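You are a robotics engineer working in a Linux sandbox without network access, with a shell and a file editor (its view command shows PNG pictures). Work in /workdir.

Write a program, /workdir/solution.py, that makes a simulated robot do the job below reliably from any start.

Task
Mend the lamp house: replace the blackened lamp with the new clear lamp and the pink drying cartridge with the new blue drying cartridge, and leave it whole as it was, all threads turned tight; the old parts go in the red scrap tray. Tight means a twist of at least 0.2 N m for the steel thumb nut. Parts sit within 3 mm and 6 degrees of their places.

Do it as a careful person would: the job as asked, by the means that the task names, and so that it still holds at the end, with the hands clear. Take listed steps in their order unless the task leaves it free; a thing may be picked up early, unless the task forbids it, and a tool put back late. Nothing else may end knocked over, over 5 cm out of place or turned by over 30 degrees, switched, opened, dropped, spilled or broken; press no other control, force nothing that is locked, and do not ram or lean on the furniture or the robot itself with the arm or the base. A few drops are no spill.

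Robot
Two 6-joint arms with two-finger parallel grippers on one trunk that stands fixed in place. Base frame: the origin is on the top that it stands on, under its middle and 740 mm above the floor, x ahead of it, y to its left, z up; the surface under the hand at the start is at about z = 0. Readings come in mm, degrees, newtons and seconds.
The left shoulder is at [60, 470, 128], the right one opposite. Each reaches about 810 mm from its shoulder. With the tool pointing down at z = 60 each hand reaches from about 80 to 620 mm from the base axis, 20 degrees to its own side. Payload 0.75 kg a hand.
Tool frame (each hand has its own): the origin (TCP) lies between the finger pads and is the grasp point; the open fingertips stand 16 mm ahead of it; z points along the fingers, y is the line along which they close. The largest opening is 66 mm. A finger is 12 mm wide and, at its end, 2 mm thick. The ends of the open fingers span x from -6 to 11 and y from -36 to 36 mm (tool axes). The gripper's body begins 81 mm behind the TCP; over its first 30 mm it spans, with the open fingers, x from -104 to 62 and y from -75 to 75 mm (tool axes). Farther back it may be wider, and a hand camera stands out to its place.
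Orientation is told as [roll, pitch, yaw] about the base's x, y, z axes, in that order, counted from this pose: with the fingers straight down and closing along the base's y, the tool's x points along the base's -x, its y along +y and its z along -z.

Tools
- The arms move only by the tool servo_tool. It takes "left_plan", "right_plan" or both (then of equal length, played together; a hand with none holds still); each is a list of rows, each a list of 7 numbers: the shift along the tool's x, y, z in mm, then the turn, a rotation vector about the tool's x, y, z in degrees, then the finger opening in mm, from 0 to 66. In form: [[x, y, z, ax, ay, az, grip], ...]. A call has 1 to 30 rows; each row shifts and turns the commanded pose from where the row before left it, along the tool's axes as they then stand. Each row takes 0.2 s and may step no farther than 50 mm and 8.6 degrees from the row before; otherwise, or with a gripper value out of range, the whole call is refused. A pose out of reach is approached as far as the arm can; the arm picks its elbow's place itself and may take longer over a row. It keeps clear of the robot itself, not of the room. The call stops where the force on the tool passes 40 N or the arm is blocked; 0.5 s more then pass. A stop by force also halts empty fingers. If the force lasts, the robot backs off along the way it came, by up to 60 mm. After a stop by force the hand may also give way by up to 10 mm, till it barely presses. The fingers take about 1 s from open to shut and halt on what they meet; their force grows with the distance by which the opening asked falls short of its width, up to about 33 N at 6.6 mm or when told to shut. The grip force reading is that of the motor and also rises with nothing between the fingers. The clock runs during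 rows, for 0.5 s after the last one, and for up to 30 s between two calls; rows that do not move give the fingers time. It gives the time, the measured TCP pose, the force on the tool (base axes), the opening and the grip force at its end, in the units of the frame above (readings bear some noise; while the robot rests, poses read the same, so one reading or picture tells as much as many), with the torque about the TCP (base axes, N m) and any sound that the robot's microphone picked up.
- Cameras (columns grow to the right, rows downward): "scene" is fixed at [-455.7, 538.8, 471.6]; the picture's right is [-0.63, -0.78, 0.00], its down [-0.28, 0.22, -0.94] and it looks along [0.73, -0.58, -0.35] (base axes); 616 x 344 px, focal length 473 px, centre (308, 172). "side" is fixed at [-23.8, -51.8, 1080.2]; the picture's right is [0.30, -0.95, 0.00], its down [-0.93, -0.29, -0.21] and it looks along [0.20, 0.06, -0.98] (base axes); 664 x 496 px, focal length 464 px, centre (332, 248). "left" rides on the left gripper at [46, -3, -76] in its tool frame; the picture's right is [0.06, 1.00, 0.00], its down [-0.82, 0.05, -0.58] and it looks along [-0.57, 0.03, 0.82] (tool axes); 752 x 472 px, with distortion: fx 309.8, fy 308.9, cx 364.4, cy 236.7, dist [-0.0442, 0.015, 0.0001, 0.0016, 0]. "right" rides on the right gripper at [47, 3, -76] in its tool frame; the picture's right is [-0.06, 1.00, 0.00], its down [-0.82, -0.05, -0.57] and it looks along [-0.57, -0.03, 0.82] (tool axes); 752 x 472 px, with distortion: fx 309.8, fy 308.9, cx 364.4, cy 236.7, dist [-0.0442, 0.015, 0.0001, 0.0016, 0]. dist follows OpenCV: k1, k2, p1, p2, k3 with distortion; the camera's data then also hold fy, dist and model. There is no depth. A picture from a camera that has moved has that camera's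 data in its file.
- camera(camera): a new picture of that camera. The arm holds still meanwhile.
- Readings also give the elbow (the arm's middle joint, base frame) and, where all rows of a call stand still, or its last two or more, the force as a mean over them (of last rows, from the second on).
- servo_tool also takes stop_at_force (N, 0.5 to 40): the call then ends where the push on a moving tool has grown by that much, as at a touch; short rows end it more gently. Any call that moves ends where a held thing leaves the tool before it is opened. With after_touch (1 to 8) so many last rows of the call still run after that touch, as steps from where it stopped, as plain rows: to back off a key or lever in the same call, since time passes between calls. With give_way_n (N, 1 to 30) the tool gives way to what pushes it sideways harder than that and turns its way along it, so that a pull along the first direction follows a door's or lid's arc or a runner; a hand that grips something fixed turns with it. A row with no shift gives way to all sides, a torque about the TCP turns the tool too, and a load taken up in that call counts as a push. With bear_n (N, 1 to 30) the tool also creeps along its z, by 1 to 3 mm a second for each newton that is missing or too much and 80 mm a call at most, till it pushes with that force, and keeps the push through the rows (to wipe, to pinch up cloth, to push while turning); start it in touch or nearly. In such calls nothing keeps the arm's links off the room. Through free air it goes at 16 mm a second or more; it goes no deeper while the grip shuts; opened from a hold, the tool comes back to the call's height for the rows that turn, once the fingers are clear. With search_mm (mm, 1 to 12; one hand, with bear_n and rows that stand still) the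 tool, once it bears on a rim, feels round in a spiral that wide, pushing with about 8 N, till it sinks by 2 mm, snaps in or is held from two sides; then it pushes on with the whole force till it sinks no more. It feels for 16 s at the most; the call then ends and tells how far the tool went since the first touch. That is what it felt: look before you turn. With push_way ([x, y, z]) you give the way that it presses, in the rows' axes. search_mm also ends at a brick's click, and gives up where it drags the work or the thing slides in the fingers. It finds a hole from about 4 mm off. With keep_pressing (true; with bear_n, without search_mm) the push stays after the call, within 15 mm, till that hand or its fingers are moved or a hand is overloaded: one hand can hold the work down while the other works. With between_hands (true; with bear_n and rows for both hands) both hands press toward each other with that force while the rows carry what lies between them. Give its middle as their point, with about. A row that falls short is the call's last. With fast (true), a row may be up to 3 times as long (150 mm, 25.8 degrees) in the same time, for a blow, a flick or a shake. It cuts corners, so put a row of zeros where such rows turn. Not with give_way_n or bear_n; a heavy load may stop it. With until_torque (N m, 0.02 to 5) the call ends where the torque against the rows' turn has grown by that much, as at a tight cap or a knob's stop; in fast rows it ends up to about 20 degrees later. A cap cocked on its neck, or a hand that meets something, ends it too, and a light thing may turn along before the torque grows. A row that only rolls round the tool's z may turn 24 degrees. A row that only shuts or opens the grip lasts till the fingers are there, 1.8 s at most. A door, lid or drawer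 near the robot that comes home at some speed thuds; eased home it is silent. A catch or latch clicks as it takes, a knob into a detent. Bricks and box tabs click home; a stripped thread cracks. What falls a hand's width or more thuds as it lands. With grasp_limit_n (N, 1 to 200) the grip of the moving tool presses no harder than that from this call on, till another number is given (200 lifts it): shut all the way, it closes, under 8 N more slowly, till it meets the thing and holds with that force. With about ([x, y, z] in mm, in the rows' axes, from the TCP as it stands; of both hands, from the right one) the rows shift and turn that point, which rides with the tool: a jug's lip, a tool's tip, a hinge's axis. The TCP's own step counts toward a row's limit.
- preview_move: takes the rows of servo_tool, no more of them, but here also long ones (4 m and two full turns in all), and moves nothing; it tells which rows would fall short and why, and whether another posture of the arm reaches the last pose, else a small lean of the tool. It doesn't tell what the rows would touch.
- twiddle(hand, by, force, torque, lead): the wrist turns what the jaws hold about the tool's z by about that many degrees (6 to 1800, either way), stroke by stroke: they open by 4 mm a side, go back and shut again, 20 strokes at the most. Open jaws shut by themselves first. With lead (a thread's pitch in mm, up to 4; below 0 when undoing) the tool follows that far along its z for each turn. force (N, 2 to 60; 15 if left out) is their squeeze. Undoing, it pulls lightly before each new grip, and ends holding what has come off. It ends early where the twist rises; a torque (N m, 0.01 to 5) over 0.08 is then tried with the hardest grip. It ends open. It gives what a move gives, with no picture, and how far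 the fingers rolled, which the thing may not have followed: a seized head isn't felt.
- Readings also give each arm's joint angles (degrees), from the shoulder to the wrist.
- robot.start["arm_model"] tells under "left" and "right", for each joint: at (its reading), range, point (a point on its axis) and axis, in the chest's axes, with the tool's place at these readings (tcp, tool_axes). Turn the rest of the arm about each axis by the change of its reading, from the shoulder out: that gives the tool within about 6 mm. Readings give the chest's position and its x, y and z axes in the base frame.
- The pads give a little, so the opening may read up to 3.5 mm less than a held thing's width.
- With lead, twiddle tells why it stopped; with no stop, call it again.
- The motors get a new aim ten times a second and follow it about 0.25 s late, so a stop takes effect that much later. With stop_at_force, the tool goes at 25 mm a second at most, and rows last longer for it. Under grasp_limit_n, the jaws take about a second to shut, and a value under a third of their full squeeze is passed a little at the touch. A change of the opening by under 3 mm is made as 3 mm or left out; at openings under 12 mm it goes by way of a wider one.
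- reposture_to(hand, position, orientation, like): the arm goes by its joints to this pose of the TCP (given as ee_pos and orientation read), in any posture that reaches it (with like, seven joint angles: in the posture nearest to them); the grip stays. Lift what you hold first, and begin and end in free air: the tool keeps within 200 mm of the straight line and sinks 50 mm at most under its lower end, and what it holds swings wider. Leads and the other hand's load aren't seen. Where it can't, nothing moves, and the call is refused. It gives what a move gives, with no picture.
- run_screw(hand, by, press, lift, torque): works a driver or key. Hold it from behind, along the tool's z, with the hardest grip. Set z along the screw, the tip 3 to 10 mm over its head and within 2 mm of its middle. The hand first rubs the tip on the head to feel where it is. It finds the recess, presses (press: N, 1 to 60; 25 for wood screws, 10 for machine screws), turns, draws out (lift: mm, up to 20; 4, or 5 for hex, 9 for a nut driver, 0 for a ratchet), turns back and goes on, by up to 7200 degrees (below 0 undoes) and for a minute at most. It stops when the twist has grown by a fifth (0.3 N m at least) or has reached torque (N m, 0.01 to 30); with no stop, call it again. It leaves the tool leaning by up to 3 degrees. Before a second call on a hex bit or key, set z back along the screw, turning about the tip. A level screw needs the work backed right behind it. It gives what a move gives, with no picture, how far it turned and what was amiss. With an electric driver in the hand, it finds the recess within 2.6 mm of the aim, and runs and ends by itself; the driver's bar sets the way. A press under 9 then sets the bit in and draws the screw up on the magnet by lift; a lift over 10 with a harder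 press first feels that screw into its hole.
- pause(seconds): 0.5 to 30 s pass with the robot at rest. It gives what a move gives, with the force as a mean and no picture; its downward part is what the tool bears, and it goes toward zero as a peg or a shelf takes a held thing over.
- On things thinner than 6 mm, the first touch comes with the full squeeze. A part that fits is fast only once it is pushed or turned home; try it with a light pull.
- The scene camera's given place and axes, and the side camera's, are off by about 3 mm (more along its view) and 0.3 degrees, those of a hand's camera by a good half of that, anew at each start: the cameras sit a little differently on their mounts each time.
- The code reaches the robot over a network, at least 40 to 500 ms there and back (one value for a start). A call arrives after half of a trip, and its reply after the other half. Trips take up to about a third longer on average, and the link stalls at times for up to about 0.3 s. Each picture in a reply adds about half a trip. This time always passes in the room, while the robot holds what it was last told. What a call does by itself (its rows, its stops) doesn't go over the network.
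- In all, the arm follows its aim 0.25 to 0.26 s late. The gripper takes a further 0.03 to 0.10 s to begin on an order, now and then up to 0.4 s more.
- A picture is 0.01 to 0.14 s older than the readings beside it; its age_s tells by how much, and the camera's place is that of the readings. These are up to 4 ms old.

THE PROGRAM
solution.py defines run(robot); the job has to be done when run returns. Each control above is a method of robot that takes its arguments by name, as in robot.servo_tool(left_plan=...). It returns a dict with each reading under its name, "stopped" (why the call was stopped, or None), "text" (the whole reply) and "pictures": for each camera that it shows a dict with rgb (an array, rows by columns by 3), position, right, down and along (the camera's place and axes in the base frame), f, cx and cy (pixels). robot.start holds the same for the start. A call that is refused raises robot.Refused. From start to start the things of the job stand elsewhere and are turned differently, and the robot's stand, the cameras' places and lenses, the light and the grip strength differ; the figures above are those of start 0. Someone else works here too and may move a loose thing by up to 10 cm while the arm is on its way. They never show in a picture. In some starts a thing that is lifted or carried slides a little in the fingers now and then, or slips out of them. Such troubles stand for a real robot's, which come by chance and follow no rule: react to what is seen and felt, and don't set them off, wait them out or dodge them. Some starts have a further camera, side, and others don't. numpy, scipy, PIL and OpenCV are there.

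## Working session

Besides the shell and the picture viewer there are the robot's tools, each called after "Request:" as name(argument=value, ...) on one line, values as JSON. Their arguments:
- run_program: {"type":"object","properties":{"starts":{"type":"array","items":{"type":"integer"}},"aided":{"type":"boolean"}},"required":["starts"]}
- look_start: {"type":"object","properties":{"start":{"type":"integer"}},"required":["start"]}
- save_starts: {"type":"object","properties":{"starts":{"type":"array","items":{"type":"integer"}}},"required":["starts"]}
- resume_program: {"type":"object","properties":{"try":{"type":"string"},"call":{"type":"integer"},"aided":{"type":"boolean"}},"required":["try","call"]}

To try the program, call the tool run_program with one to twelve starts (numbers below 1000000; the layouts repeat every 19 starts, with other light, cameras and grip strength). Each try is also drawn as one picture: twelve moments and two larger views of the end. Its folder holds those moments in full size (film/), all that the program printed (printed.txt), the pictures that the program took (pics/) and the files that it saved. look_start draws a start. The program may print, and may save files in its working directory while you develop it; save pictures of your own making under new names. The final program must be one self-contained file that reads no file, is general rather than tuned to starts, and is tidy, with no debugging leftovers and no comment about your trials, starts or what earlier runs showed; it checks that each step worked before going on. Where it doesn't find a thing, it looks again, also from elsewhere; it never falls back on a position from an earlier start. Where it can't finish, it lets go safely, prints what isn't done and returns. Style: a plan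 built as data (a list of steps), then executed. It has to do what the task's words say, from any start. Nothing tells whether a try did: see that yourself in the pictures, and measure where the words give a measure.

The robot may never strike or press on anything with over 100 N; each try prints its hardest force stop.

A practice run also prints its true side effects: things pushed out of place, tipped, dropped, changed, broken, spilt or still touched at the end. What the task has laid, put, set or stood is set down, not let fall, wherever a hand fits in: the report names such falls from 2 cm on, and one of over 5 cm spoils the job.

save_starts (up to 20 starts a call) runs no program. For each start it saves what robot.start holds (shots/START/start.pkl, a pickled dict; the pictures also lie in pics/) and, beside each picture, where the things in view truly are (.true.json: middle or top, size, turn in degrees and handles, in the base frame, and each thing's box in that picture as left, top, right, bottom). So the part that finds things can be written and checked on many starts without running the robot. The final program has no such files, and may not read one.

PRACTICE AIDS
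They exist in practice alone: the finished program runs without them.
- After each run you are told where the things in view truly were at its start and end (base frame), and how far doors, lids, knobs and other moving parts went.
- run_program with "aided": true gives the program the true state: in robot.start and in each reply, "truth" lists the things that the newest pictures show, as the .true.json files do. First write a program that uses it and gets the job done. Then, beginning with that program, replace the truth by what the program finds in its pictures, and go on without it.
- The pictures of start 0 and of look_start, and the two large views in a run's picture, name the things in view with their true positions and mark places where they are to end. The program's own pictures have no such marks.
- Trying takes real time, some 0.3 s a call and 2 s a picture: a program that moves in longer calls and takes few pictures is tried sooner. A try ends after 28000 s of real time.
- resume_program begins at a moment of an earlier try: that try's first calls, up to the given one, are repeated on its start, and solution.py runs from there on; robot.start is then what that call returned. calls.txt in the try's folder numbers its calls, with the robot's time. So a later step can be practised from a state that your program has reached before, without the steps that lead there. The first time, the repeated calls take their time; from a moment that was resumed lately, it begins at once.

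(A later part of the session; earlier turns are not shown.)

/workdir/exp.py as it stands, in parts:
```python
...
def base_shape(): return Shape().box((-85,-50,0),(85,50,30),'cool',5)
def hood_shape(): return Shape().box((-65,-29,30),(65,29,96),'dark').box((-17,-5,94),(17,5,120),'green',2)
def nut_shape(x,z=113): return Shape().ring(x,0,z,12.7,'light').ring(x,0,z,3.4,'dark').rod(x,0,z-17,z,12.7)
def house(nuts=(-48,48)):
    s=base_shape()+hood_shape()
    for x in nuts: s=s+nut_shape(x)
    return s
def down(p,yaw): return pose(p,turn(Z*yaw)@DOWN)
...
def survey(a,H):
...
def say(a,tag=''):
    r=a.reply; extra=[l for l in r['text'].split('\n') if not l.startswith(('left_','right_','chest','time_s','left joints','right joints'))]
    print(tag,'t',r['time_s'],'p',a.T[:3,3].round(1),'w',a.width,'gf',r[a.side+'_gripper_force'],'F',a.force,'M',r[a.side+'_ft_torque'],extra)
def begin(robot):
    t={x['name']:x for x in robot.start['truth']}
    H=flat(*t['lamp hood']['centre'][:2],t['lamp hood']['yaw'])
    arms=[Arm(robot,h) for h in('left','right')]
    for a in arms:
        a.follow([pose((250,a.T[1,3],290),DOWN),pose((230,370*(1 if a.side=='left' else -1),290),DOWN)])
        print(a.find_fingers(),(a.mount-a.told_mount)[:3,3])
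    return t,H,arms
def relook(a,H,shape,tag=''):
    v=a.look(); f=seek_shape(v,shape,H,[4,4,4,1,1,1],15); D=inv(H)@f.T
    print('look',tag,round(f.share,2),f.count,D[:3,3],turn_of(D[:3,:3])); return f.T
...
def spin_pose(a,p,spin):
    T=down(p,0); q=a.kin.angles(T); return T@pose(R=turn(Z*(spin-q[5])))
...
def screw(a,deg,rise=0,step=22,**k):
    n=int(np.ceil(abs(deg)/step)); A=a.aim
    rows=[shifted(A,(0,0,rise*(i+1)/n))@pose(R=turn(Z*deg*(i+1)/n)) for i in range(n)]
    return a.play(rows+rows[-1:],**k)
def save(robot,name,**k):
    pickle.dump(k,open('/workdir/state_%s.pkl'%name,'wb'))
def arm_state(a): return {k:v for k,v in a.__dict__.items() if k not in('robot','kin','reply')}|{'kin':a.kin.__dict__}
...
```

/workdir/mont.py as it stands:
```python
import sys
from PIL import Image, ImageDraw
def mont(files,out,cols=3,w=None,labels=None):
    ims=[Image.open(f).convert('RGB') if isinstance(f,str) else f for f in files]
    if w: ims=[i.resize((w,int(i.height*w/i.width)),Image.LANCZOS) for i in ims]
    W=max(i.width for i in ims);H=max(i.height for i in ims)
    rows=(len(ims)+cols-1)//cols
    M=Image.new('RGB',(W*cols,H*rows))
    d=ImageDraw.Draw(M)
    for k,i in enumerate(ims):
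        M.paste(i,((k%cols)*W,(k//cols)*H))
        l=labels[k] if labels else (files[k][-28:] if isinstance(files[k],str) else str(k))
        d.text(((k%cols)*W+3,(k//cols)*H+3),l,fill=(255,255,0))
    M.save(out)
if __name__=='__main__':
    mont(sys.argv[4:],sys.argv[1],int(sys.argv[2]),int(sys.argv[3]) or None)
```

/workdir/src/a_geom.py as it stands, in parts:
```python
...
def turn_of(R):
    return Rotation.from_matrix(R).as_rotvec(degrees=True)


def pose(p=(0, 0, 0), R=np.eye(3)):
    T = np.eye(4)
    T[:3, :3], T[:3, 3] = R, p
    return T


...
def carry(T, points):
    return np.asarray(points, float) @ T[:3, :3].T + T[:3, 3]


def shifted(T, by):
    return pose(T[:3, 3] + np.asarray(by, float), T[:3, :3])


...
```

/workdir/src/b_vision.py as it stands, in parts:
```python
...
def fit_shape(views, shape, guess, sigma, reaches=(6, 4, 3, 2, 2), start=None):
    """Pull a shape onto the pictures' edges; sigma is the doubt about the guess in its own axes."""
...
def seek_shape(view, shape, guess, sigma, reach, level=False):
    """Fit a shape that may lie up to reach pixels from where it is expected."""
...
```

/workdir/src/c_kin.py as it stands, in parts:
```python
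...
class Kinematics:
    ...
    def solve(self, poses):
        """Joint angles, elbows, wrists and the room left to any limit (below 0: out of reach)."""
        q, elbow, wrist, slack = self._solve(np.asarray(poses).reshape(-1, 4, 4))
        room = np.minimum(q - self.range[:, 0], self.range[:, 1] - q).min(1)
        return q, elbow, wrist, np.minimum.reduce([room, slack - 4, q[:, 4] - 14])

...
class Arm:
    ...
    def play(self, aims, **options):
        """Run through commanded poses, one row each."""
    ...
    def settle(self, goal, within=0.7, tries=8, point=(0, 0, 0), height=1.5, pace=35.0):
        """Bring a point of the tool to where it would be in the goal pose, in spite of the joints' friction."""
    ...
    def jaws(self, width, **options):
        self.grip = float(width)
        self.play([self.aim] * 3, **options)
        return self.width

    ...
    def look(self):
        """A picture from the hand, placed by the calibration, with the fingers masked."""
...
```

```bash
cd /workdir && python3 - <<'E'
from dev import *
fs=sorted(glob.glob('runs/011_start15/pics/*_left.png')); print(fs)
ims=[Image.open(f).crop((200,40,540,320)).resize((440,362)) for f in fs[-9:]]
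W=Image.new('RGB',(440*4,362*2))
for k,im in enumerate(ims[:8]): W.paste(im,(440*(k%4),362*(k//4)))
W.save('v/a.png')
E
```

```text
['runs/011_start15/pics/226_left.png', 'runs/011_start15/pics/228_left.png', 'runs/011_start15/pics/230_left.png', 'runs/011_start15/pics/233_left.png', 'runs/011_start15/pics/235_left.png', 'runs/011_start15/pics/237_left.png', 'runs/011_start15/pics/239_left.png', 'runs/011_start15/pics/241_left.png', 'runs/011_start15/pics/243_left.png']
```

View /workdir/v/a.png

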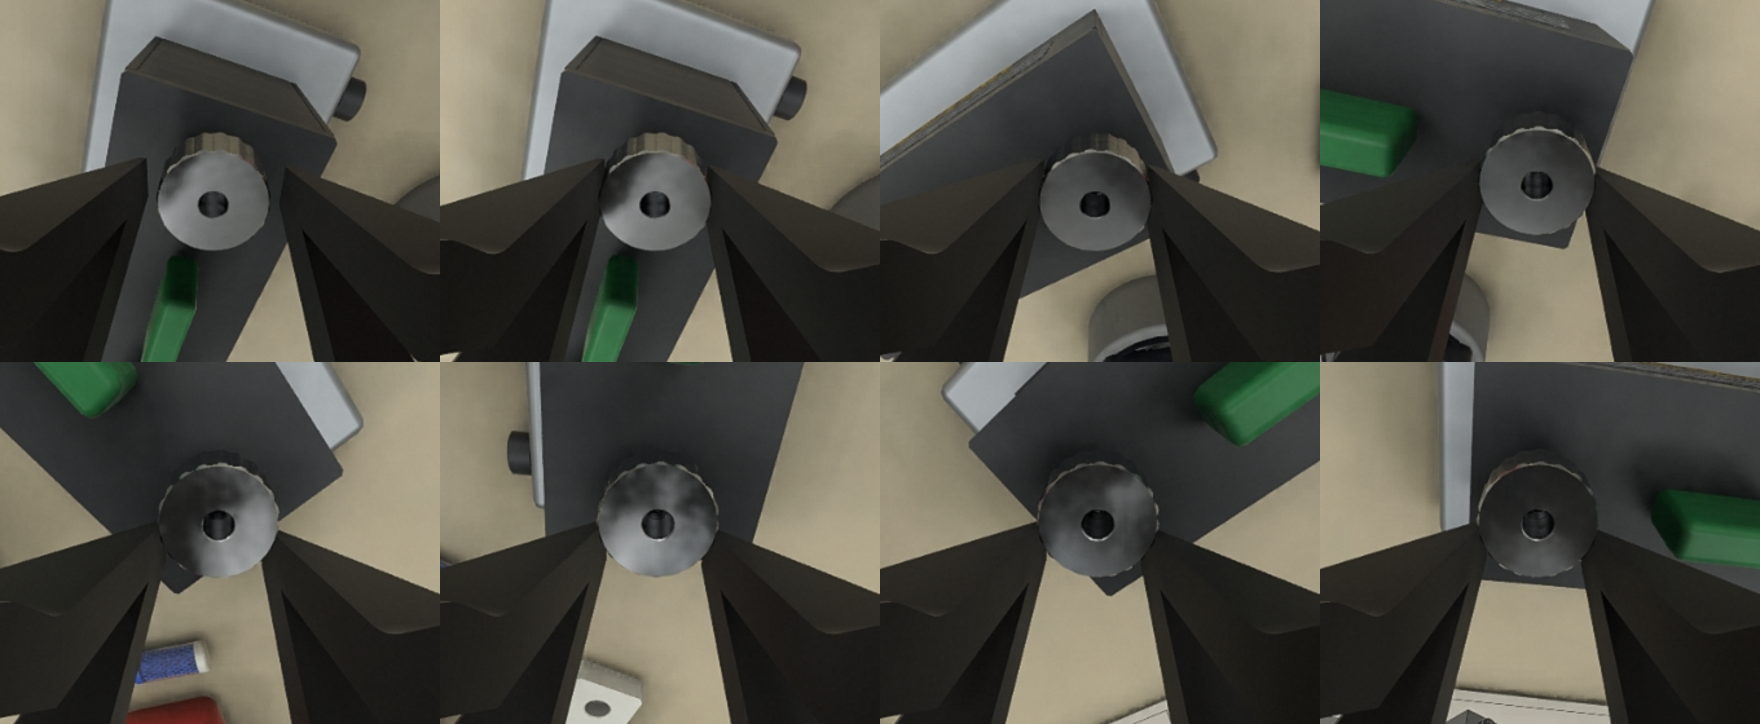

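```bash
cd /workdir
cat > solution.py <<'E'
import sys; sys.path.insert(0,'/workdir')
from exp import *
def run(robot):
    t,H,(a,b)=begin(robot)
    H=survey(a,H)
    G=lambda x,y,z,yaw:H@down((x,y,z),yaw)
    for k,x in enumerate((-48,48)):
        a.grip=40
        a.go(G(x,0,150,90)); H=relook(a,H,house((-48,48)[k:]))
        print(a.settle(G(x,0,137,90))); H=relook(a,H,house((-48,48)[k:]))
        a.jaws(33)
        for i in range(10):
            z=119+min(i*.92,9)*.8
            P=spin_pose(a,carry(H,(x,0,z)),165)
            if i==0: a.go(shifted(P,(0,0,15)))
            ok=a.settle(P@pose((-1,0,0)),within=1.1,pace=10)
            a.jaws(0); z0=a.T[2,3]; w=a.width
            screw(a,-330,1); z1=a.T[2,3]; f1=a.force[2]; m=a.reply['left_ft_torque'][2]
            z2=z1
            if i>=4:
                A=a.aim; a.play([shifted(A,(0,0,d)) for d in (4,8,12,12,12)]); z2=a.T[2,3]
                v=a.look(); f=fit_shape([v],base_shape()+hood_shape(),H,[4,4,4,2,2,2]); D=inv(H)@f.T
                print('   house',D[:3,3],turn_of(D[:3,:3]),round(f.share,2),'F',a.force[2])
            print(i,ok,'w',w,a.width,'z',round(z0,1),round(z1-z0,1),round(z2-z1,1),f1,m)
            if z2-z1>5: break
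            if i>=4: a.play([A]*2)
            a.jaws(33); screw(a,330,0)
        a.go(shifted(a.T,(0,0,30)),pace=8); say(a,'lifted'); a.look()
        P=G(x,95,60,90); a.go(shifted(P,(0,0,100))); a.go(P); a.look()
        a.go(shifted(P,(0,0,-45)),pace=4,stop_at_force=5); say(a,'down'); a.look()
        a.jaws(40); a.go(shifted(P,(0,0,-15))); a.look(); a.go(shifted(P,(0,0,100))); a.look()
    a.go(G(0,0,160,0)); H=relook(a,H,house(()))
    print(a.settle(G(0,0,140,0))); H=relook(a,H,house(()))
    a.jaws(30); a.settle(G(0,0,118,0)@pose((-2,0,0)),pace=10); a.jaws(0); say(a,'hood')
    for i in range(4):
        a.go(shifted(a.T,(0,0,30)),pace=6); say(a,'up'); a.look()
    robot.camera(camera='scene')
    P=G(-190,0,160,0)
    a.go(shifted(P,(0,0,70))); a.go(P); a.go(shifted(P,(0,0,-85)),pace=4,stop_at_force=7); say(a,'down'); a.look()
    a.jaws(40); a.go(shifted(P,(0,0,40))); a.look()
    a.jaws(66)
    for p,yaw in[((0,0,170),0),((0,-20,130),90),((0,20,130),-90),((-20,0,140),180),((20,0,140),0),((0,-20,130),60),((0,20,130),-120)]:
        T=G(*p,yaw)
        if a.kin.solve(T)[3][0]>1: a.go(T,rest=2); H=relook(a,H,base_shape())
    robot.camera(camera='scene'); robot.camera(camera='side')
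    a.go(G(0,0,170,0))
    save(robot,'open15',H=H,a=arm_state(a),b=arm_state(b))
E
```

```text
(no output)
```

Request:
run_program(starts=[15], aided=true)

```text
start 15: the program ran to its end; ended at 351 s after 218 calls; force stops 0; side effects: none; picture: runs/012_start15/film.png
truly, at the start (base frame, mm): lamp house base middle [152.0, 45.0, 52.0], turned -75.0 degrees; lamp hood middle [157.0, 46.0, 75.0], turned -75.0 degrees; blue drying cartridge middle [118.0, -113.0, 10.0], turned -4.0 degrees; clear lamp middle [361.0, -214.0, 14.0], turned -57.0 degrees; steel thumb nut middle [145.0, 93.0, 104.0], turned -75.0 degrees; steel thumb nut middle [169.0, 0.0, 104.0], turned -75.0 degrees; lamp scrap top [80.0, -240.0, 4.0], turned -90.0 degrees; leaflet middle [448.0, 81.0, 133.0], turned -74.0 degrees; spares holder middle [230.0, -240.0, 10.0], turned -90.0 degrees; red scrap tray middle [80.0, -240.0, 15.0], turned -90.0 degrees
truly, at the end (base frame, mm): lamp house base middle [101.0, 254.0, 52.0], turned -75.0 degrees; lamp hood middle [105.0, 255.0, 75.0], turned -75.0 degrees; blue drying cartridge middle [118.0, -113.0, 10.0], turned -4.0 degrees; clear lamp middle [361.0, -214.0, 14.0], turned -57.0 degrees; steel thumb nut middle [93.0, 302.0, 109.0], turned -154.0 degrees; steel thumb nut middle [118.0, 209.0, 105.0], turned -74.0 degrees; lamp scrap top [80.0, -240.0, 4.0], turned -90.0 degrees; spares holder middle [230.0, -240.0, 10.0], turned -90.0 degrees; red scrap tray middle [80.0, -240.0, 15.0], turned -90.0 degrees; leaflet middle [448.0, 81.0, 133.0], turned -74.0 degrees
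4 -0.15
1 True w 24.2 24.2 z 119.9 0.8 0.0 0.4 -0.11
2 True w 24.2 24.2 z 121.1 0.8 0.0 2.4 -0.07
3 True w 24.2 24.2 z 121.6 0.9 0.0 -3.3 -0.08
   house [-0.72 -1.59  0.24] [ 0.11 -0.02  0.14] 0.79 F -18.7
4 True w 24.2 24.2 z 122.9 0.7 0.3 1.0 -0.09
   house [ 0.9  -1.18  0.22] [ 0.16  0.17 -0.09] 0.79 F -18.7
5 True w 24.2 23.9 z 123.7 1.4 -0.2 -3.4 -0.18
   house [ 0.47 -3.37  0.36] [ 0.05  0.26 -3.43] 0.84 F -20.4
6 True w 21.7 21.1 z 124.6 0.5 0.1 -8.8 -0.11
   house [ 1.5  -0.11  0.94] [ 0.19  0.14 -0.08] 0.02 F -4.5
7 False w 21.7 0.0 z 124.9 -4.7 4.3 -0.1 -0.01
   house [-0.    1.05 -0.33] [-0.4  -0.06 -0.19] 0.02 F -1.9
8 False w 0.0 0.0 z 128.2 1.1 8.1 -2.5 -0.06
lifted t 167.7 p [188.8  85.3 170.6] w 0.0 gf 26.1 F [ 0.2  3.3 -3.6] M [-0.07, -0.02, -0.05] []
down t 175.8 p [265.8 100.7  21.4] w 0.0 gf 25.7 F [ 1.2 -1.   3.5] M [0.1, 0.13, -0.08] []
look  0.05 13 [-2.15 -4.34 -2.71] [ 0.54 -0.38 -0.22]
True
look  0.05 16 [-0.59 -4.33 -0.96] [ 0.2  -0.21 -0.08]
0 True w 0.0 0.0 z 116.4 -0.2 0.0 3.6 -0.13
1 True w 0.0 0.0 z 115.5 0.6 0.0 -0.7 -0.06
2 True w 0.0 0.0 z 116.6 0.4 0.0 0.7 -0.05
3 True w 0.0 0.0 z 117.1 0.6 0.0 -1.8 -0.1
   house [-1.53  0.09 -0.99] [-0.11 -0.18 -0.09] 0.08 F -3.3
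4 True w 0.0 0.0 z 117.6 -0.1 5.5 -0.9 -0.09
lifted t 268.6 p [158.2   3.4 148.5] w 0.0 gf 26.3 F [-1.2 -0.2 -4.4] M [-0.1, 0.05, -0.02] []
down t 276.9 p [254.7  10.7  17.5] w 0.0 gf 25.9 F [ 0.7 -3.1  5.6] M [0.07, 0.05, 0.08] []
look  0.09 20 [-6.24 -4.12 -1.23] [0.8  0.05 0.73]
True
look  0.12 25 [-5.54 -2.04 -4.5 ] [ 0.16 -0.36  0.06]
hood t 306.6 p [139.5  54.4 113.5] w 10.8 gf 33.4 F [ 1.1 10.3 35.1] M [-0.13, 0.42, 0.24] []
up t 308.7 p [139.4  53.5 113.1] w 10.8 gf 33.2 F [ 3.6 -0.7 -8.9] M [-0.56, 0.13, 0.0] []
up t 309.8 p [139.7  53.  113.2] w 10.8 gf 33.1 F [ 2.9  3.5 -7.1] M [-0.61, 0.18, 0.19] []
up t 310.9 p [139.7  52.3 113.2] w 10.8 gf 33.1 F [ 2.2  4.7 -6.3] M [-0.62, 0.23, 0.23] []
up t 312.0 p [140.   51.7 113.6] w 10.8 gf 32.9 F [ 0.9  5.8 -5.3] M [-0.6, 0.3, 0.24] []
down t 317.1 p [111.7 247.  123.1] w 9.6 gf 33.0 F [  3.1  -6.2 -11.3] M [-0.21, 0.08, 0.05] ["stopped in row 4 (left hand): the force on the tool changed by as much as was asked; the commanded pose now lies on the row's line, as far along as the tool got"]
look  0.0 0 [0. 0. 0.] [ 0.  0. -0.]
look  0.0 0 [0. 0. 0.] [-0.  0.  0.]
look  0.0 0 [0. 0. 0.] [-0. -0.  0.]
look  0.0 0 [0. 0. 0.] [-0. -0. -0.]
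look  0.0 0 [0. 0. 0.] [ 0. -0. -0.]
look  0.0 0 [0. 0. 0.] [ 0. -0. -0.]
```

```bash
cd /workdir && grep -v '^cal' runs/012*/printed.txt | sed -n 6,44p | cut -c1-150; ls runs/012*/pics | grep png | tr '\n' ' '; tail -1 runs/012*/calls.txt
```

```text
look  0.79 306 [-0.98 -0.32 -0.04] [-0.01 -0.16 -0.03]
True
look  0.81 288 [0.35 0.16 0.24] [-0.04 -0.05 -0.02]
0 True w 24.2 24.2 z 119.6 1.2 0.0 0.4 -0.15
1 True w 24.2 24.2 z 119.9 0.8 0.0 0.4 -0.11
2 True w 24.2 24.2 z 121.1 0.8 0.0 2.4 -0.07
3 True w 24.2 24.2 z 121.6 0.9 0.0 -3.3 -0.08
   house [-0.72 -1.59  0.24] [ 0.11 -0.02  0.14] 0.79 F -18.7
4 True w 24.2 24.2 z 122.9 0.7 0.3 1.0 -0.09
   house [ 0.9  -1.18  0.22] [ 0.16  0.17 -0.09] 0.79 F -18.7
5 True w 24.2 23.9 z 123.7 1.4 -0.2 -3.4 -0.18
   house [ 0.47 -3.37  0.36] [ 0.05  0.26 -3.43] 0.84 F -20.4
6 True w 21.7 21.1 z 124.6 0.5 0.1 -8.8 -0.11
   house [ 1.5  -0.11  0.94] [ 0.19  0.14 -0.08] 0.02 F -4.5
7 False w 21.7 0.0 z 124.9 -4.7 4.3 -0.1 -0.01
   house [-0.    1.05 -0.33] [-0.4  -0.06 -0.19] 0.02 F -1.9
8 False w 0.0 0.0 z 128.2 1.1 8.1 -2.5 -0.06
lifted t 167.7 p [188.8  85.3 170.6] w 0.0 gf 26.1 F [ 0.2  3.3 -3.6] M [-0.07, -0.02, -0.05] []
down t 175.8 p [265.8 100.7  21.4] w 0.0 gf 25.7 F [ 1.2 -1.   3.5] M [0.1, 0.13, -0.08] []
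look  0.05 13 [-2.15 -4.34 -2.71] [ 0.54 -0.38 -0.22]
True
look  0.05 16 [-0.59 -4.33 -0.96] [ 0.2  -0.21 -0.08]
0 True w 0.0 0.0 z 116.4 -0.2 0.0 3.6 -0.13
1 True w 0.0 0.0 z 115.5 0.6 0.0 -0.7 -0.06
2 True w 0.0 0.0 z 116.6 0.4 0.0 0.7 -0.05
3 True w 0.0 0.0 z 117.1 0.6 0.0 -1.8 -0.1
   house [-1.53  0.09 -0.99] [-0.11 -0.18 -0.09] 0.08 F -3.3
4 True w 0.0 0.0 z 117.6 -0.1 5.5 -0.9 -0.09
lifted t 268.6 p [158.2   3.4 148.5] w 0.0 gf 26.3 F [-1.2 -0.2 -4.4] M [-0.1, 0.05, -0.02] []
down t 276.9 p [254.7  10.7  17.5] w 0.0 gf 25.9 F [ 0.7 -3.1  5.6] M [0.07, 0.05, 0.08] []
look  0.09 20 [-6.24 -4.12 -1.23] [0.8  0.05 0.73]
True
look  0.12 25 [-5.54 -2.04 -4.5 ] [ 0.16 -0.36  0.06]
hood t 306.6 p [139.5  54.4 113.5] w 10.8 gf 33.4 F [ 1.1 10.3 35.1] M [-0.13, 0.42, 0.24] []
up t 308.7 p [139.4  53.5 113.1] w 10.8 gf 33.2 F [ 3.6 -0.7 -8.9] M [-0.56, 0.13, 0.0] []
up t 309.8 p [139.7  53.  113.2] w 10.8 gf 33.1 F [ 2.9  3.5 -7.1] M [-0.61, 0.18, 0.19] []
up t 310.9 p [139.7  52.3 113.2] w 10.8 gf 33.1 F [ 2.2  4.7 -6.3] M [-0.62, 0.23, 0.23] []
up t 312.0 p [140.   51.7 113.6] w 10.8 gf 32.9 F [ 0.9  5.8 -5.3] M [-0.6, 0.3, 0.24] []
down t 317.1 p [111.7 247.  123.1] w 9.6 gf 33.0 F [  3.1  -6.2 -11.3] M [-0.21, 0.08, 0.05] ["stopped in row 4 (left hand): the force on the tool cha
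000_left.png 000_right.png 000_scene.png 000_side.png 002_left.png 005_right.png 007_left.png 010_left.png 012_left.png 015_left.png 017_left.png 062_left.png 072_left.png 082_left.png 101_left.png 119_left.png 122_left.png 125_left.png 127_left.png 131_left.png 133_left.png 135_left.png 146_left.png 186_left.png 188_left.png 192_left.png 194_left.png 197_left.png 199_left.png 201_left.png 208_left.png 222_left.png 224_left.png 226_left.png 228_left.png 229_scene.png 233_left.png 236_left.png 239_left.png 241_left.png 244_left.png 246_left.png 248_left.png 250_left.png 251_scene.png 252_side.png 218 350.6 s servo_tool
```

```bash
cd /workdir && python3 - <<'E'
from dev import *
P='runs/012_start15/pics/'
ims=[Image.open(P+'%03d_left.png'%i).crop((200,40,540,320)).resize((440,362)) for i in (62,72,82,101)]
W=Image.new('RGB',(440*4,362))
for k,im in enumerate(ims): W.paste(im,(440*(k%4),362*(k//4)))
W.save('v/a.png')
E
awk '{print $1,$2,$4}' runs/012*/calls.txt | sed -n 46,76p | tr '\n' ';'
```

```text
46 91.8 servo_tool;47 93.4 servo_tool;48 93.5 camera;49 94.5 servo_tool;50 96.1 servo_tool;51 99.9 servo_tool;52 101.1 servo_tool;53 102.5 servo_tool;54 106.2 servo_tool;55 107.8 servo_tool;56 107.9 camera;57 108.9 servo_tool;58 110.3 servo_tool;59 114.1 servo_tool;60 115.3 servo_tool;61 116.6 servo_tool;62 120.4 servo_tool;63 122.0 servo_tool;64 122.0 camera;65 123.1 servo_tool;66 124.5 servo_tool;67 128.2 servo_tool;68 129.4 servo_tool;69 130.6 servo_tool;70 131.8 servo_tool;71 133.0 servo_tool;72 134.2 servo_tool;73 135.3 servo_tool;74 136.5 servo_tool;75 137.7 servo_tool;76 138.9 servo_tool;
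```

View /workdir/v/a.png

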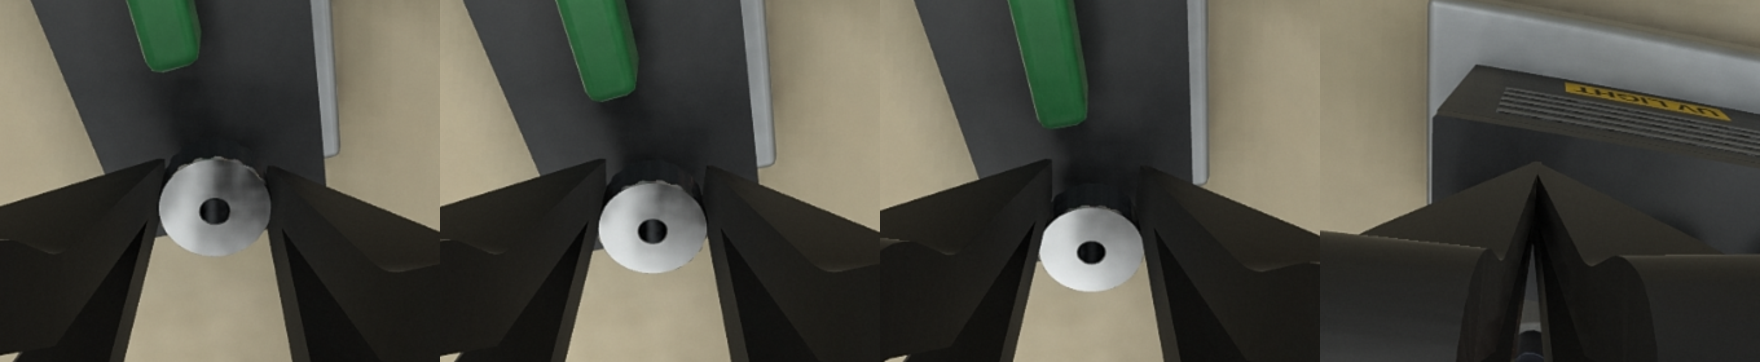

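```bash
cd /workdir && cat > solution.py <<'E'
import numpy as np
def run(robot):
    def look():
        r=robot.camera(camera='left')
        print('   ',[(x['name'][:10],x['centre'],x['yaw']) for x in r['truth'] if x['name'] in('steel thumb nut','lamp hood')])
    def say(r,tag): print(tag,r['left_ee_pos'],r['left_joint angles'][-1],r['left_gripper_width'],r['left_force'],r['left_ft_torque'],r['stopped'])
    look()
    r=robot.servo_tool(left_plan=[[0,0,0,0,0,0,0]]*3); say(r,'shut'); look()
    for i in range(7):
        r=robot.servo_tool(left_plan=[[0,0,-.07,0,0,-22,0]]*2); say(r,i); look()
E
```

```text
(no output)
```

Request:
resume_program(try="runs/012_start15", call=52, aided=true)

```text
start 15: the program ran to its end; ended at 111 s after 17 calls; force stops 0; side effects: lamp nut0 is still touched; picture: runs/013_start15/film.png
truly, at the start (base frame, mm): lamp house base middle [152.0, 45.0, 52.0], turned -75.0 degrees; lamp hood middle [157.0, 46.0, 75.0], turned -75.0 degrees; blue drying cartridge middle [118.0, -113.0, 10.0], turned -4.0 degrees; clear lamp middle [361.0, -214.0, 14.0], turned -57.0 degrees; steel thumb nut middle [145.0, 93.0, 104.0], turned -75.0 degrees; steel thumb nut middle [169.0, 0.0, 104.0], turned -75.0 degrees; lamp scrap top [80.0, -240.0, 4.0], turned -90.0 degrees; leaflet middle [448.0, 81.0, 133.0], turned -74.0 degrees; spares holder middle [230.0, -240.0, 10.0], turned -90.0 degrees; red scrap tray middle [80.0, -240.0, 15.0], turned -90.0 degrees
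truly, at the end (base frame, mm): lamp house base middle [151.0, 49.0, 52.0], turned -75.0 degrees; lamp hood middle [155.0, 50.0, 75.0], turned -75.0 degrees; blue drying cartridge middle [118.0, -113.0, 10.0], turned -4.0 degrees; clear lamp middle [361.0, -214.0, 14.0], turned -57.0 degrees; steel thumb nut middle [143.0, 97.0, 110.0], turned 68.0 degrees; steel thumb nut middle [168.0, 4.0, 104.0], turned -75.0 degrees; lamp scrap top [80.0, -240.0, 4.0], turned -90.0 degrees; leaflet middle [448.0, 81.0, 133.0], turned -74.0 degrees; spares holder middle [230.0, -240.0, 10.0], turned -90.0 degrees; red scrap tray middle [80.0, -240.0, 15.0], turned -90.0 degrees
    [('lamp hood', [155.0, 50.0, 75.0], -75.0), ('steel thum', [143.0, 97.0, 109.0], 122.0), ('steel thum', [168.0, 4.0, 104.0], -75.0)]
shut [156.8, 101.7, 123.7] -166.3 24.2 [0.5, -2.5, 0.3] [0.05, 0.1, 0.09] None
    [('lamp hood', [155.0, 50.0, 75.0], -75.0), ('steel thum', [143.0, 97.0, 109.0], 122.0), ('steel thum', [168.0, 4.0, 104.0], -75.0)]
0 [159.1, 103.8, 123.7] -123.3 23.9 [1.7, -1.1, 3.2] [-0.12, 0.05, -0.14] None
    [('lamp hood', [155.0, 50.0, 75.0], -75.0), ('steel thum', [143.0, 97.0, 109.0], 165.0), ('steel thum', [168.0, 4.0, 104.0], -75.0)]
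1 [159.3, 106.9, 124.0] -79.4 23.9 [0.0, 4.1, 3.7] [-0.3, -0.09, -0.16] None
    [('lamp hood', [155.0, 50.0, 75.0], -75.0), ('steel thum', [143.0, 97.0, 109.0], -152.0), ('steel thum', [168.0, 4.0, 104.0], -75.0)]
2 [156.9, 109.0, 124.3] -35.2 23.9 [-0.8, 8.4, 8.6] [-0.11, 0.15, -0.14] None
    [('lamp hood', [155.0, 50.0, 75.0], -75.0), ('steel thum', [143.0, 97.0, 109.0], -108.0), ('steel thum', [168.0, 4.0, 104.0], -75.0)]
3 [153.8, 109.2, 124.5] 9.0 23.9 [-2.8, 8.9, 5.6] [0.05, 0.45, -0.06] None
    [('lamp hood', [155.0, 50.0, 75.0], -75.0), ('steel thum', [143.0, 97.0, 110.0], -64.0), ('steel thum', [168.0, 4.0, 104.0], -75.0)]
4 [151.5, 106.8, 124.5] 52.9 23.9 [-4.1, 10.1, 0.7] [0.02, 0.3, -0.04] None
    [('lamp hood', [155.0, 50.0, 75.0], -75.0), ('steel thum', [143.0, 97.0, 110.0], -20.0), ('steel thum', [168.0, 4.0, 104.0], -75.0)]
5 [151.3, 103.7, 124.3] 96.5 23.9 [-2.0, 4.5, -1.9] [0.21, 0.23, -0.1] None
    [('lamp hood', [155.0, 50.0, 75.0], -75.0), ('steel thum', [143.0, 97.0, 110.0], 24.0), ('steel thum', [168.0, 4.0, 104.0], -75.0)]
6 [153.3, 101.2, 124.6] 140.7 23.9 [-0.5, -0.5, -1.6] [0.15, 0.12, -0.09] None
    [('lamp hood', [155.0, 50.0, 75.0], -75.0), ('steel thum', [143.0, 97.0, 110.0], 68.0), ('steel thum', [168.0, 4.0, 104.0], -75.0)]
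```

```bash
cd /workdir && python3 - <<'E'
from dev import *
fs=sorted(glob.glob('runs/013_start15/pics/*_left.png'))
ims=[Image.open(f).crop((200,40,540,320)).resize((440,362)) for f in fs[-9:]]
W=Image.new('RGB',(440*4,362*2))
for k,im in enumerate(ims[:8]): W.paste(im,(440*(k%4),362*(k//4)))
W.save('v/a.png')
E
```

```text
(no output)
```

View /workdir/v/a.png

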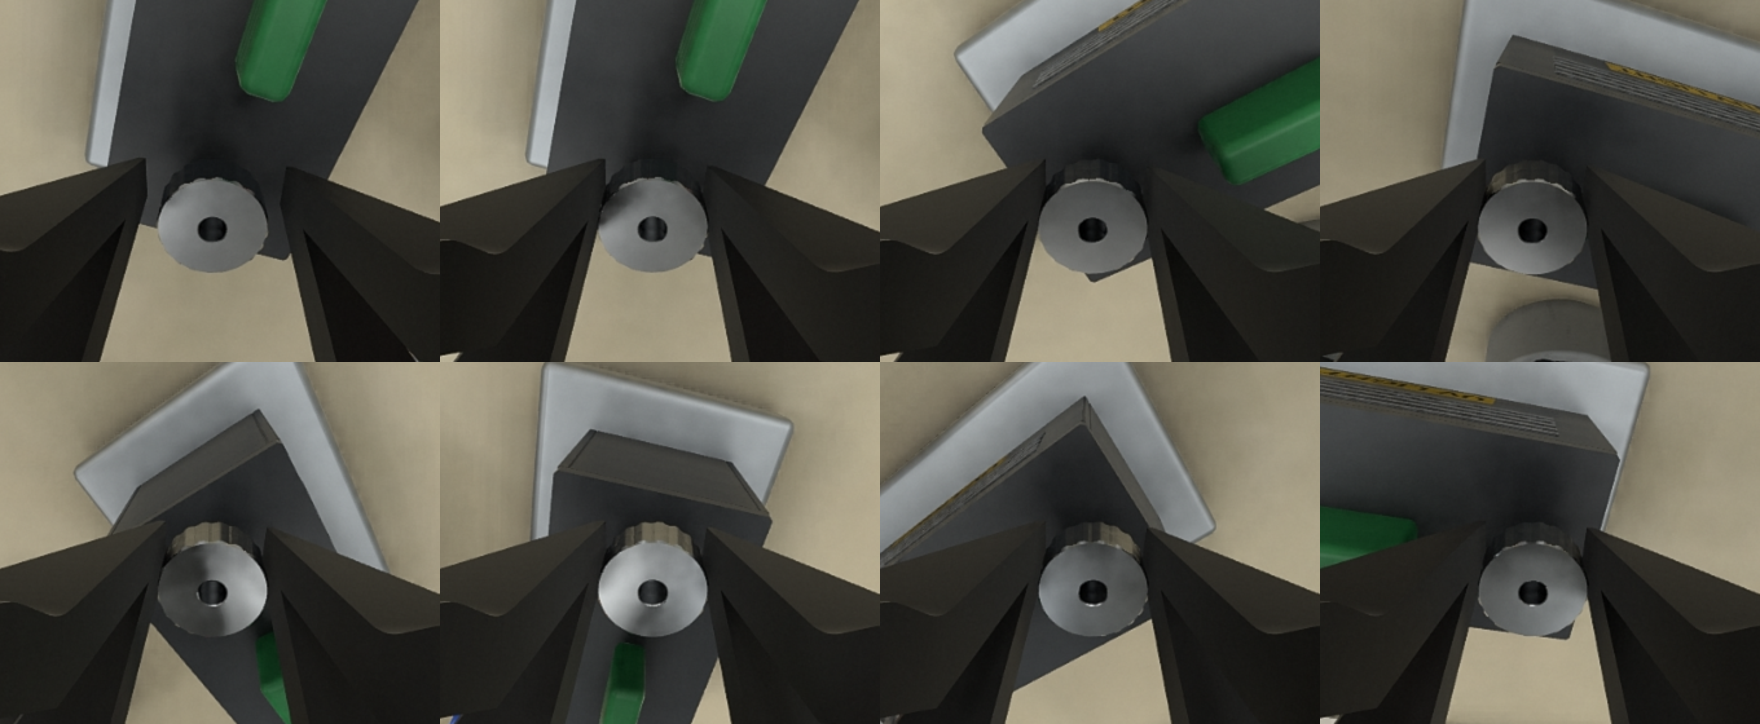

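Request:
resume_program(try="runs/010_start15", call=187, aided=true)

```text
start 15: the program ran to its end; ended at 361 s after 17 calls; force stops 0; side effects: none; picture: runs/014_start15/film.png
truly, at the start (base frame, mm): lamp house base middle [152.0, 45.0, 52.0], turned -75.0 degrees; lamp hood middle [157.0, 46.0, 75.0], turned -75.0 degrees; blue drying cartridge middle [118.0, -113.0, 10.0], turned -4.0 degrees; clear lamp middle [361.0, -214.0, 14.0], turned -57.0 degrees; steel thumb nut middle [145.0, 93.0, 104.0], turned -75.0 degrees; steel thumb nut middle [169.0, 0.0, 104.0], turned -75.0 degrees; lamp scrap top [80.0, -240.0, 4.0], turned -90.0 degrees; leaflet middle [448.0, 81.0, 133.0], turned -74.0 degrees; spares holder middle [230.0, -240.0, 10.0], turned -90.0 degrees; red scrap tray middle [80.0, -240.0, 15.0], turned -90.0 degrees
truly, at the end (base frame, mm): lamp house base middle [158.0, 62.0, 52.0], turned -66.0 degrees; lamp hood middle [162.0, 64.0, 75.0], turned -66.0 degrees; blue drying cartridge middle [118.0, -113.0, 10.0], turned -4.0 degrees; clear lamp middle [361.0, -214.0, 14.0], turned -57.0 degrees; steel thumb nut middle [143.0, 107.0, 110.0], turned -97.0 degrees; steel thumb nut middle [183.0, 20.0, 110.0], turned -178.0 degrees; lamp scrap top [80.0, -240.0, 4.0], turned -90.0 degrees; spares holder middle [230.0, -240.0, 10.0], turned -90.0 degrees; red scrap tray middle [80.0, -240.0, 15.0], turned -90.0 degrees; leaflet middle [448.0, 81.0, 133.0], turned -74.0 degrees
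    [('lamp hood', [157.0, 46.0, 75.0], -76.0), ('steel thum', [144.0, 93.0, 110.0], -107.0), ('steel thum', [169.0, 0.0, 110.0], -131.0)]
shut [178.0, 9.4, 126.6] -166.3 24.5 [1.3, -4.8, 1.5] [0.04, 0.13, 0.11] None
    [('lamp hood', [157.0, 46.0, 75.0], -76.0), ('steel thum', [144.0, 93.0, 110.0], -107.0), ('steel thum', [169.0, 0.0, 110.0], -131.0)]
0 [177.2, 8.9, 126.3] -124.1 24.8 [0.1, -6.3, 1.7] [-0.02, -0.01, -0.56] None
    [('lamp hood', [157.0, 46.0, 75.0], -76.0), ('steel thum', [144.0, 93.0, 110.0], -107.0), ('steel thum', [169.0, 0.0, 110.0], -130.0)]
1 [174.4, 6.4, 126.2] -79.8 25.1 [0.6, -8.1, -0.2] [0.1, 0.08, -0.36] None
    [('lamp hood', [157.0, 47.0, 75.0], -75.0), ('steel thum', [145.0, 93.0, 110.0], -106.0), ('steel thum', [171.0, 1.0, 110.0], -129.0)]
2 [190.7, 9.1, 126.5] -35.7 23.2 [6.9, -7.1, -0.3] [0.14, 0.1, -0.44] None
    [('lamp hood', [166.0, 56.0, 75.0], -66.0), ('steel thum', [146.0, 100.0, 110.0], -97.0), ('steel thum', [185.0, 12.0, 111.0], -120.0)]
3 [179.9, 8.9, 127.7] 8.6 0.0 [-0.5, 0.3, -0.2] [-0.09, -0.07, 0.08] stopped in row 2 (left hand): the held thing left the tool; the commanded pose is now the measured one
    [('lamp hood', [162.0, 64.0, 75.0], -66.0), ('steel thum', [143.0, 107.0, 110.0], -97.0), ('steel thum', [183.0, 20.0, 110.0], -178.0)]
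4 [180.6, 8.4, 127.5] 51.7 0.0 [-0.6, -1.3, 0.1] [0.12, -0.01, -0.06] None
    [('lamp hood', [162.0, 64.0, 75.0], -66.0), ('steel thum', [143.0, 107.0, 110.0], -97.0), ('steel thum', [183.0, 20.0, 110.0], -178.0)]
5 [180.7, 8.5, 127.6] 95.4 0.0 [-1.1, 2.0, -1.2] [0.08, -0.01, -0.09] None
    [('lamp hood', [162.0, 64.0, 75.0], -66.0), ('steel thum', [143.0, 107.0, 110.0], -97.0), ('steel thum', [183.0, 20.0, 110.0], -178.0)]
6 [180.8, 8.3, 127.6] 139.6 0.0 [0.4, -2.6, 0.3] [0.12, -0.03, -0.05] None
    [('lamp hood', [162.0, 64.0, 75.0], -66.0), ('steel thum', [143.0, 107.0, 110.0], -97.0), ('steel thum', [183.0, 20.0, 110.0], -178.0)]
```

```bash
cd /workdir && awk '{print $1,$2,substr($4,1,3)}' runs/010*/calls.txt | sed -n 58,112p | tr '\n' ';'
```

```text
58 117.4 ser;59 118.9 ser;60 119.0 cam;61 120.0 ser;62 121.4 ser;63 125.2 ser;64 126.4 ser;65 127.6 ser;66 128.9 ser;67 132.7 ser;68 134.1 ser;69 134.1 cam;70 135.2 ser;71 136.6 ser;72 140.3 ser;73 141.5 ser;74 142.9 ser;75 146.7 ser;76 148.1 ser;77 148.2 cam;78 149.2 ser;79 150.6 ser;80 154.4 ser;81 155.5 ser;82 156.9 ser;83 160.7 ser;84 162.1 ser;85 162.1 cam;86 163.1 ser;87 164.5 ser;88 168.3 ser;89 169.5 ser;90 170.9 ser;91 174.6 ser;92 176.0 ser;93 176.1 cam;94 177.1 ser;95 178.7 ser;96 182.4 ser;97 183.6 ser;98 184.8 ser;99 186.2 ser;100 189.9 ser;101 191.3 ser;102 191.4 cam;103 192.4 ser;104 193.8 ser;105 197.6 ser;106 198.7 ser;107 200.1 ser;108 203.9 ser;109 205.3 ser;110 205.3 cam;111 206.3 ser;112 207.7 ser;
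```

Request:
resume_program(try="runs/010_start15", call=81, aided=true)

```text
start 15: the program ran to its end; ended at 165 s after 17 calls; force stops 0; side effects: lamp nut0 is still touched; picture: runs/015_start15/film.png
truly, at the start (base frame, mm): lamp house base middle [152.0, 45.0, 52.0], turned -75.0 degrees; lamp hood middle [157.0, 46.0, 75.0], turned -75.0 degrees; blue drying cartridge middle [118.0, -113.0, 10.0], turned -4.0 degrees; clear lamp middle [361.0, -214.0, 14.0], turned -57.0 degrees; steel thumb nut middle [145.0, 93.0, 104.0], turned -75.0 degrees; steel thumb nut middle [169.0, 0.0, 104.0], turned -75.0 degrees; lamp scrap top [80.0, -240.0, 4.0], turned -90.0 degrees; leaflet middle [448.0, 81.0, 133.0], turned -74.0 degrees; spares holder middle [230.0, -240.0, 10.0], turned -90.0 degrees; red scrap tray middle [80.0, -240.0, 15.0], turned -90.0 degrees
truly, at the end (base frame, mm): lamp house base middle [152.0, 45.0, 52.0], turned -75.0 degrees; lamp hood middle [157.0, 46.0, 75.0], turned -75.0 degrees; blue drying cartridge middle [118.0, -113.0, 10.0], turned -4.0 degrees; clear lamp middle [361.0, -214.0, 14.0], turned -57.0 degrees; steel thumb nut middle [145.0, 93.0, 111.0], turned -39.0 degrees; steel thumb nut middle [169.0, 0.0, 104.0], turned -75.0 degrees; lamp scrap top [80.0, -240.0, 4.0], turned -90.0 degrees; leaflet middle [448.0, 81.0, 133.0], turned -74.0 degrees; spares holder middle [230.0, -240.0, 10.0], turned -90.0 degrees; red scrap tray middle [80.0, -240.0, 15.0], turned -90.0 degrees
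    [('lamp hood', [157.0, 46.0, 75.0], -75.0), ('steel thum', [144.0, 92.0, 110.0], 13.0), ('steel thum', [169.0, 0.0, 104.0], -75.0)]
shut [155.7, 102.0, 127.5] -166.1 24.2 [0.8, -1.2, -0.7] [0.0, 0.07, 0.09] None
    [('lamp hood', [157.0, 46.0, 75.0], -75.0), ('steel thum', [145.0, 92.0, 111.0], 13.0), ('steel thum', [169.0, 0.0, 104.0], -75.0)]
0 [155.4, 101.9, 127.6] -123.0 24.2 [-1.2, -1.4, -0.8] [0.01, -0.03, -0.09] None
    [('lamp hood', [157.0, 46.0, 75.0], -75.0), ('steel thum', [145.0, 93.0, 111.0], 56.0), ('steel thum', [169.0, 0.0, 104.0], -75.0)]
1 [155.5, 100.9, 127.5] -79.3 24.2 [1.3, -3.8, 0.4] [0.03, 0.01, -0.08] None
    [('lamp hood', [157.0, 46.0, 75.0], -75.0), ('steel thum', [145.0, 93.0, 111.0], 100.0), ('steel thum', [169.0, 0.0, 104.0], -75.0)]
2 [156.1, 100.3, 128.0] -35.1 24.2 [0.5, 2.3, 0.6] [-0.25, -0.04, -0.08] None
    [('lamp hood', [157.0, 46.0, 75.0], -75.0), ('steel thum', [145.0, 93.0, 111.0], 144.0), ('steel thum', [169.0, 0.0, 104.0], -75.0)]
3 [157.0, 100.3, 128.1] 8.8 24.2 [2.0, -3.0, 0.4] [-0.05, 0.01, -0.04] None
    [('lamp hood', [157.0, 46.0, 75.0], -75.0), ('steel thum', [145.0, 93.0, 111.0], -172.0), ('steel thum', [169.0, 0.0, 104.0], -75.0)]
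4 [157.6, 101.2, 128.2] 53.0 24.2 [2.3, -2.2, -1.3] [-0.22, -0.12, -0.1] None
    [('lamp hood', [157.0, 46.0, 75.0], -75.0), ('steel thum', [145.0, 93.0, 111.0], -128.0), ('steel thum', [169.0, 0.0, 104.0], -75.0)]
5 [157.7, 101.9, 128.4] 97.0 24.2 [1.7, -0.1, 0.2] [-0.13, -0.02, -0.07] None
    [('lamp hood', [157.0, 46.0, 75.0], -75.0), ('steel thum', [144.0, 93.0, 111.0], -84.0), ('steel thum', [169.0, 0.0, 104.0], -75.0)]
6 [157.1, 102.4, 128.2] 141.0 24.2 [-0.7, 0.1, -0.3] [-0.04, 0.0, -0.07] None
    [('lamp hood', [157.0, 46.0, 75.0], -75.0), ('steel thum', [145.0, 93.0, 111.0], -39.0), ('steel thum', [169.0, 0.0, 104.0], -75.0)]
```

```bash
cd /workdir
cat >> exp.py <<'E'
def truth(r,*names): return [(x['name'][:9],x['centre'],x['yaw']) for x in r['truth'] if any(n in x['name'] for n in names)]
def look_house(a,H,shape,reach=15,tag=None):
    v=a.look(); f=seek_shape(v,shape,H,[4,4,3,1,1,2],reach); D=inv(H)@f.T
    if tag: print(tag,round(f.share,2),f.count,D[:3,3],turn_of(D[:3,:3]))
    if f.share<.45: raise SystemExit('lost the house')
    return f.T
def unscrew(a,H,x,others):
    G=lambda x,y,z,yaw:H@down((x,y,z),yaw)
    shape=lambda rise: house(others)+nut_shape(x,113+rise)
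    a.grip=40
    a.go(spin_pose(a,carry(H,(x,0,150)),165),rest=2); H=look_house(a,H,shape(0))
    a.settle(spin_pose(a,carry(H,(x,0,137)),165)); H=look_house(a,H,shape(0))
    a.jaws(33)
    for i in range(10):
        rise=min(i*.92,6)
        for k in range(3):
            P=spin_pose(a,carry(H,(x,0,119.5+rise)),165)@pose((-1.5,0,0))
            d=(inv(P)@a.T)[:3,3]
            if k and np.hypot(*d[:2])<1.3: break
            a.settle(P,within=.9,pace=10); H=look_house(a,H,shape(rise))
        a.jaws(0); z0=a.T[2,3]; w=a.width
        opt=dict(bear_n=2,push_way=[0,0,-1]) if i>=3 else {}
        screw(a,-330,0 if opt else 1,**opt); z1=a.T[2,3]
        print(i,k,d,'w',w,a.width,'dz',round(z1-z0,1),a.force,a.reply['left_ft_torque'][2],a.reply['stopped'],truth(a.robot.camera(camera=a.side),'nut'))
        if z1-z0>4: return H
        a.jaws(33); screw(a,330,0)
    raise SystemExit('nut not off')
E
cat > solution.py <<'E'
import sys; sys.path.insert(0,'/workdir')
from exp import *
def run(robot):
    t,H,(a,b)=begin(robot)
    H=survey(a,H)
    G=lambda x,y,z,yaw:H@down((x,y,z),yaw)
    for k,x in enumerate((-48,48)):
        H=unscrew(a,H,x,(48,)[k:])
        a.go(shifted(a.T,(0,0,20)),pace=8); a.look()
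        P=G(x,95,60,90); a.go(shifted(P,(0,0,100))); a.go(P); a.look()
        a.go(shifted(P,(0,0,-45)),pace=4,stop_at_force=5); say(a,'down'); a.look()
        a.jaws(40); a.go(shifted(P,(0,0,-15))); a.look(); a.go(shifted(P,(0,0,100))); a.look()
    a.go(G(0,0,160,0)); H=look_house(a,H,house(()))
    print(a.settle(G(0,0,140,0))); H=look_house(a,H,house(()))
    a.jaws(30); a.settle(G(0,0,118,0)@pose((-2,0,0)),pace=10); a.jaws(0); say(a,'hood')
    A=a.T
    for i in range(4):
        a.go(shifted(A,(0,0,28*(i+1))),pace=6); print(a.T[:3,3],a.force); a.look()
    robot.camera(camera='scene')
    P=G(-190,0,160,0)
    a.go(shifted(P,(0,0,70))); a.go(P); a.go(shifted(P,(0,0,-85)),pace=4,stop_at_force=7); say(a,'down'); a.look()
    a.jaws(40); a.go(shifted(P,(0,0,40))); a.look()
    a.jaws(66)
    for p,yaw in[((0,0,170),0),((0,-20,135),90),((0,20,135),-90),((-20,0,140),180),((20,0,140),0),((0,-20,135),60),((0,20,135),-120)]:
        T=G(*p,yaw)
        if a.kin.solve(T)[3][0]>1: a.go(T,rest=2); H=relook(a,H,base_shape())
    robot.camera(camera='scene'); robot.camera(camera='side')
    a.go(G(0,0,170,0))
    save(robot,'open15',H=H,a=arm_state(a),b=arm_state(b))
E
```

```text
(no output)
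```

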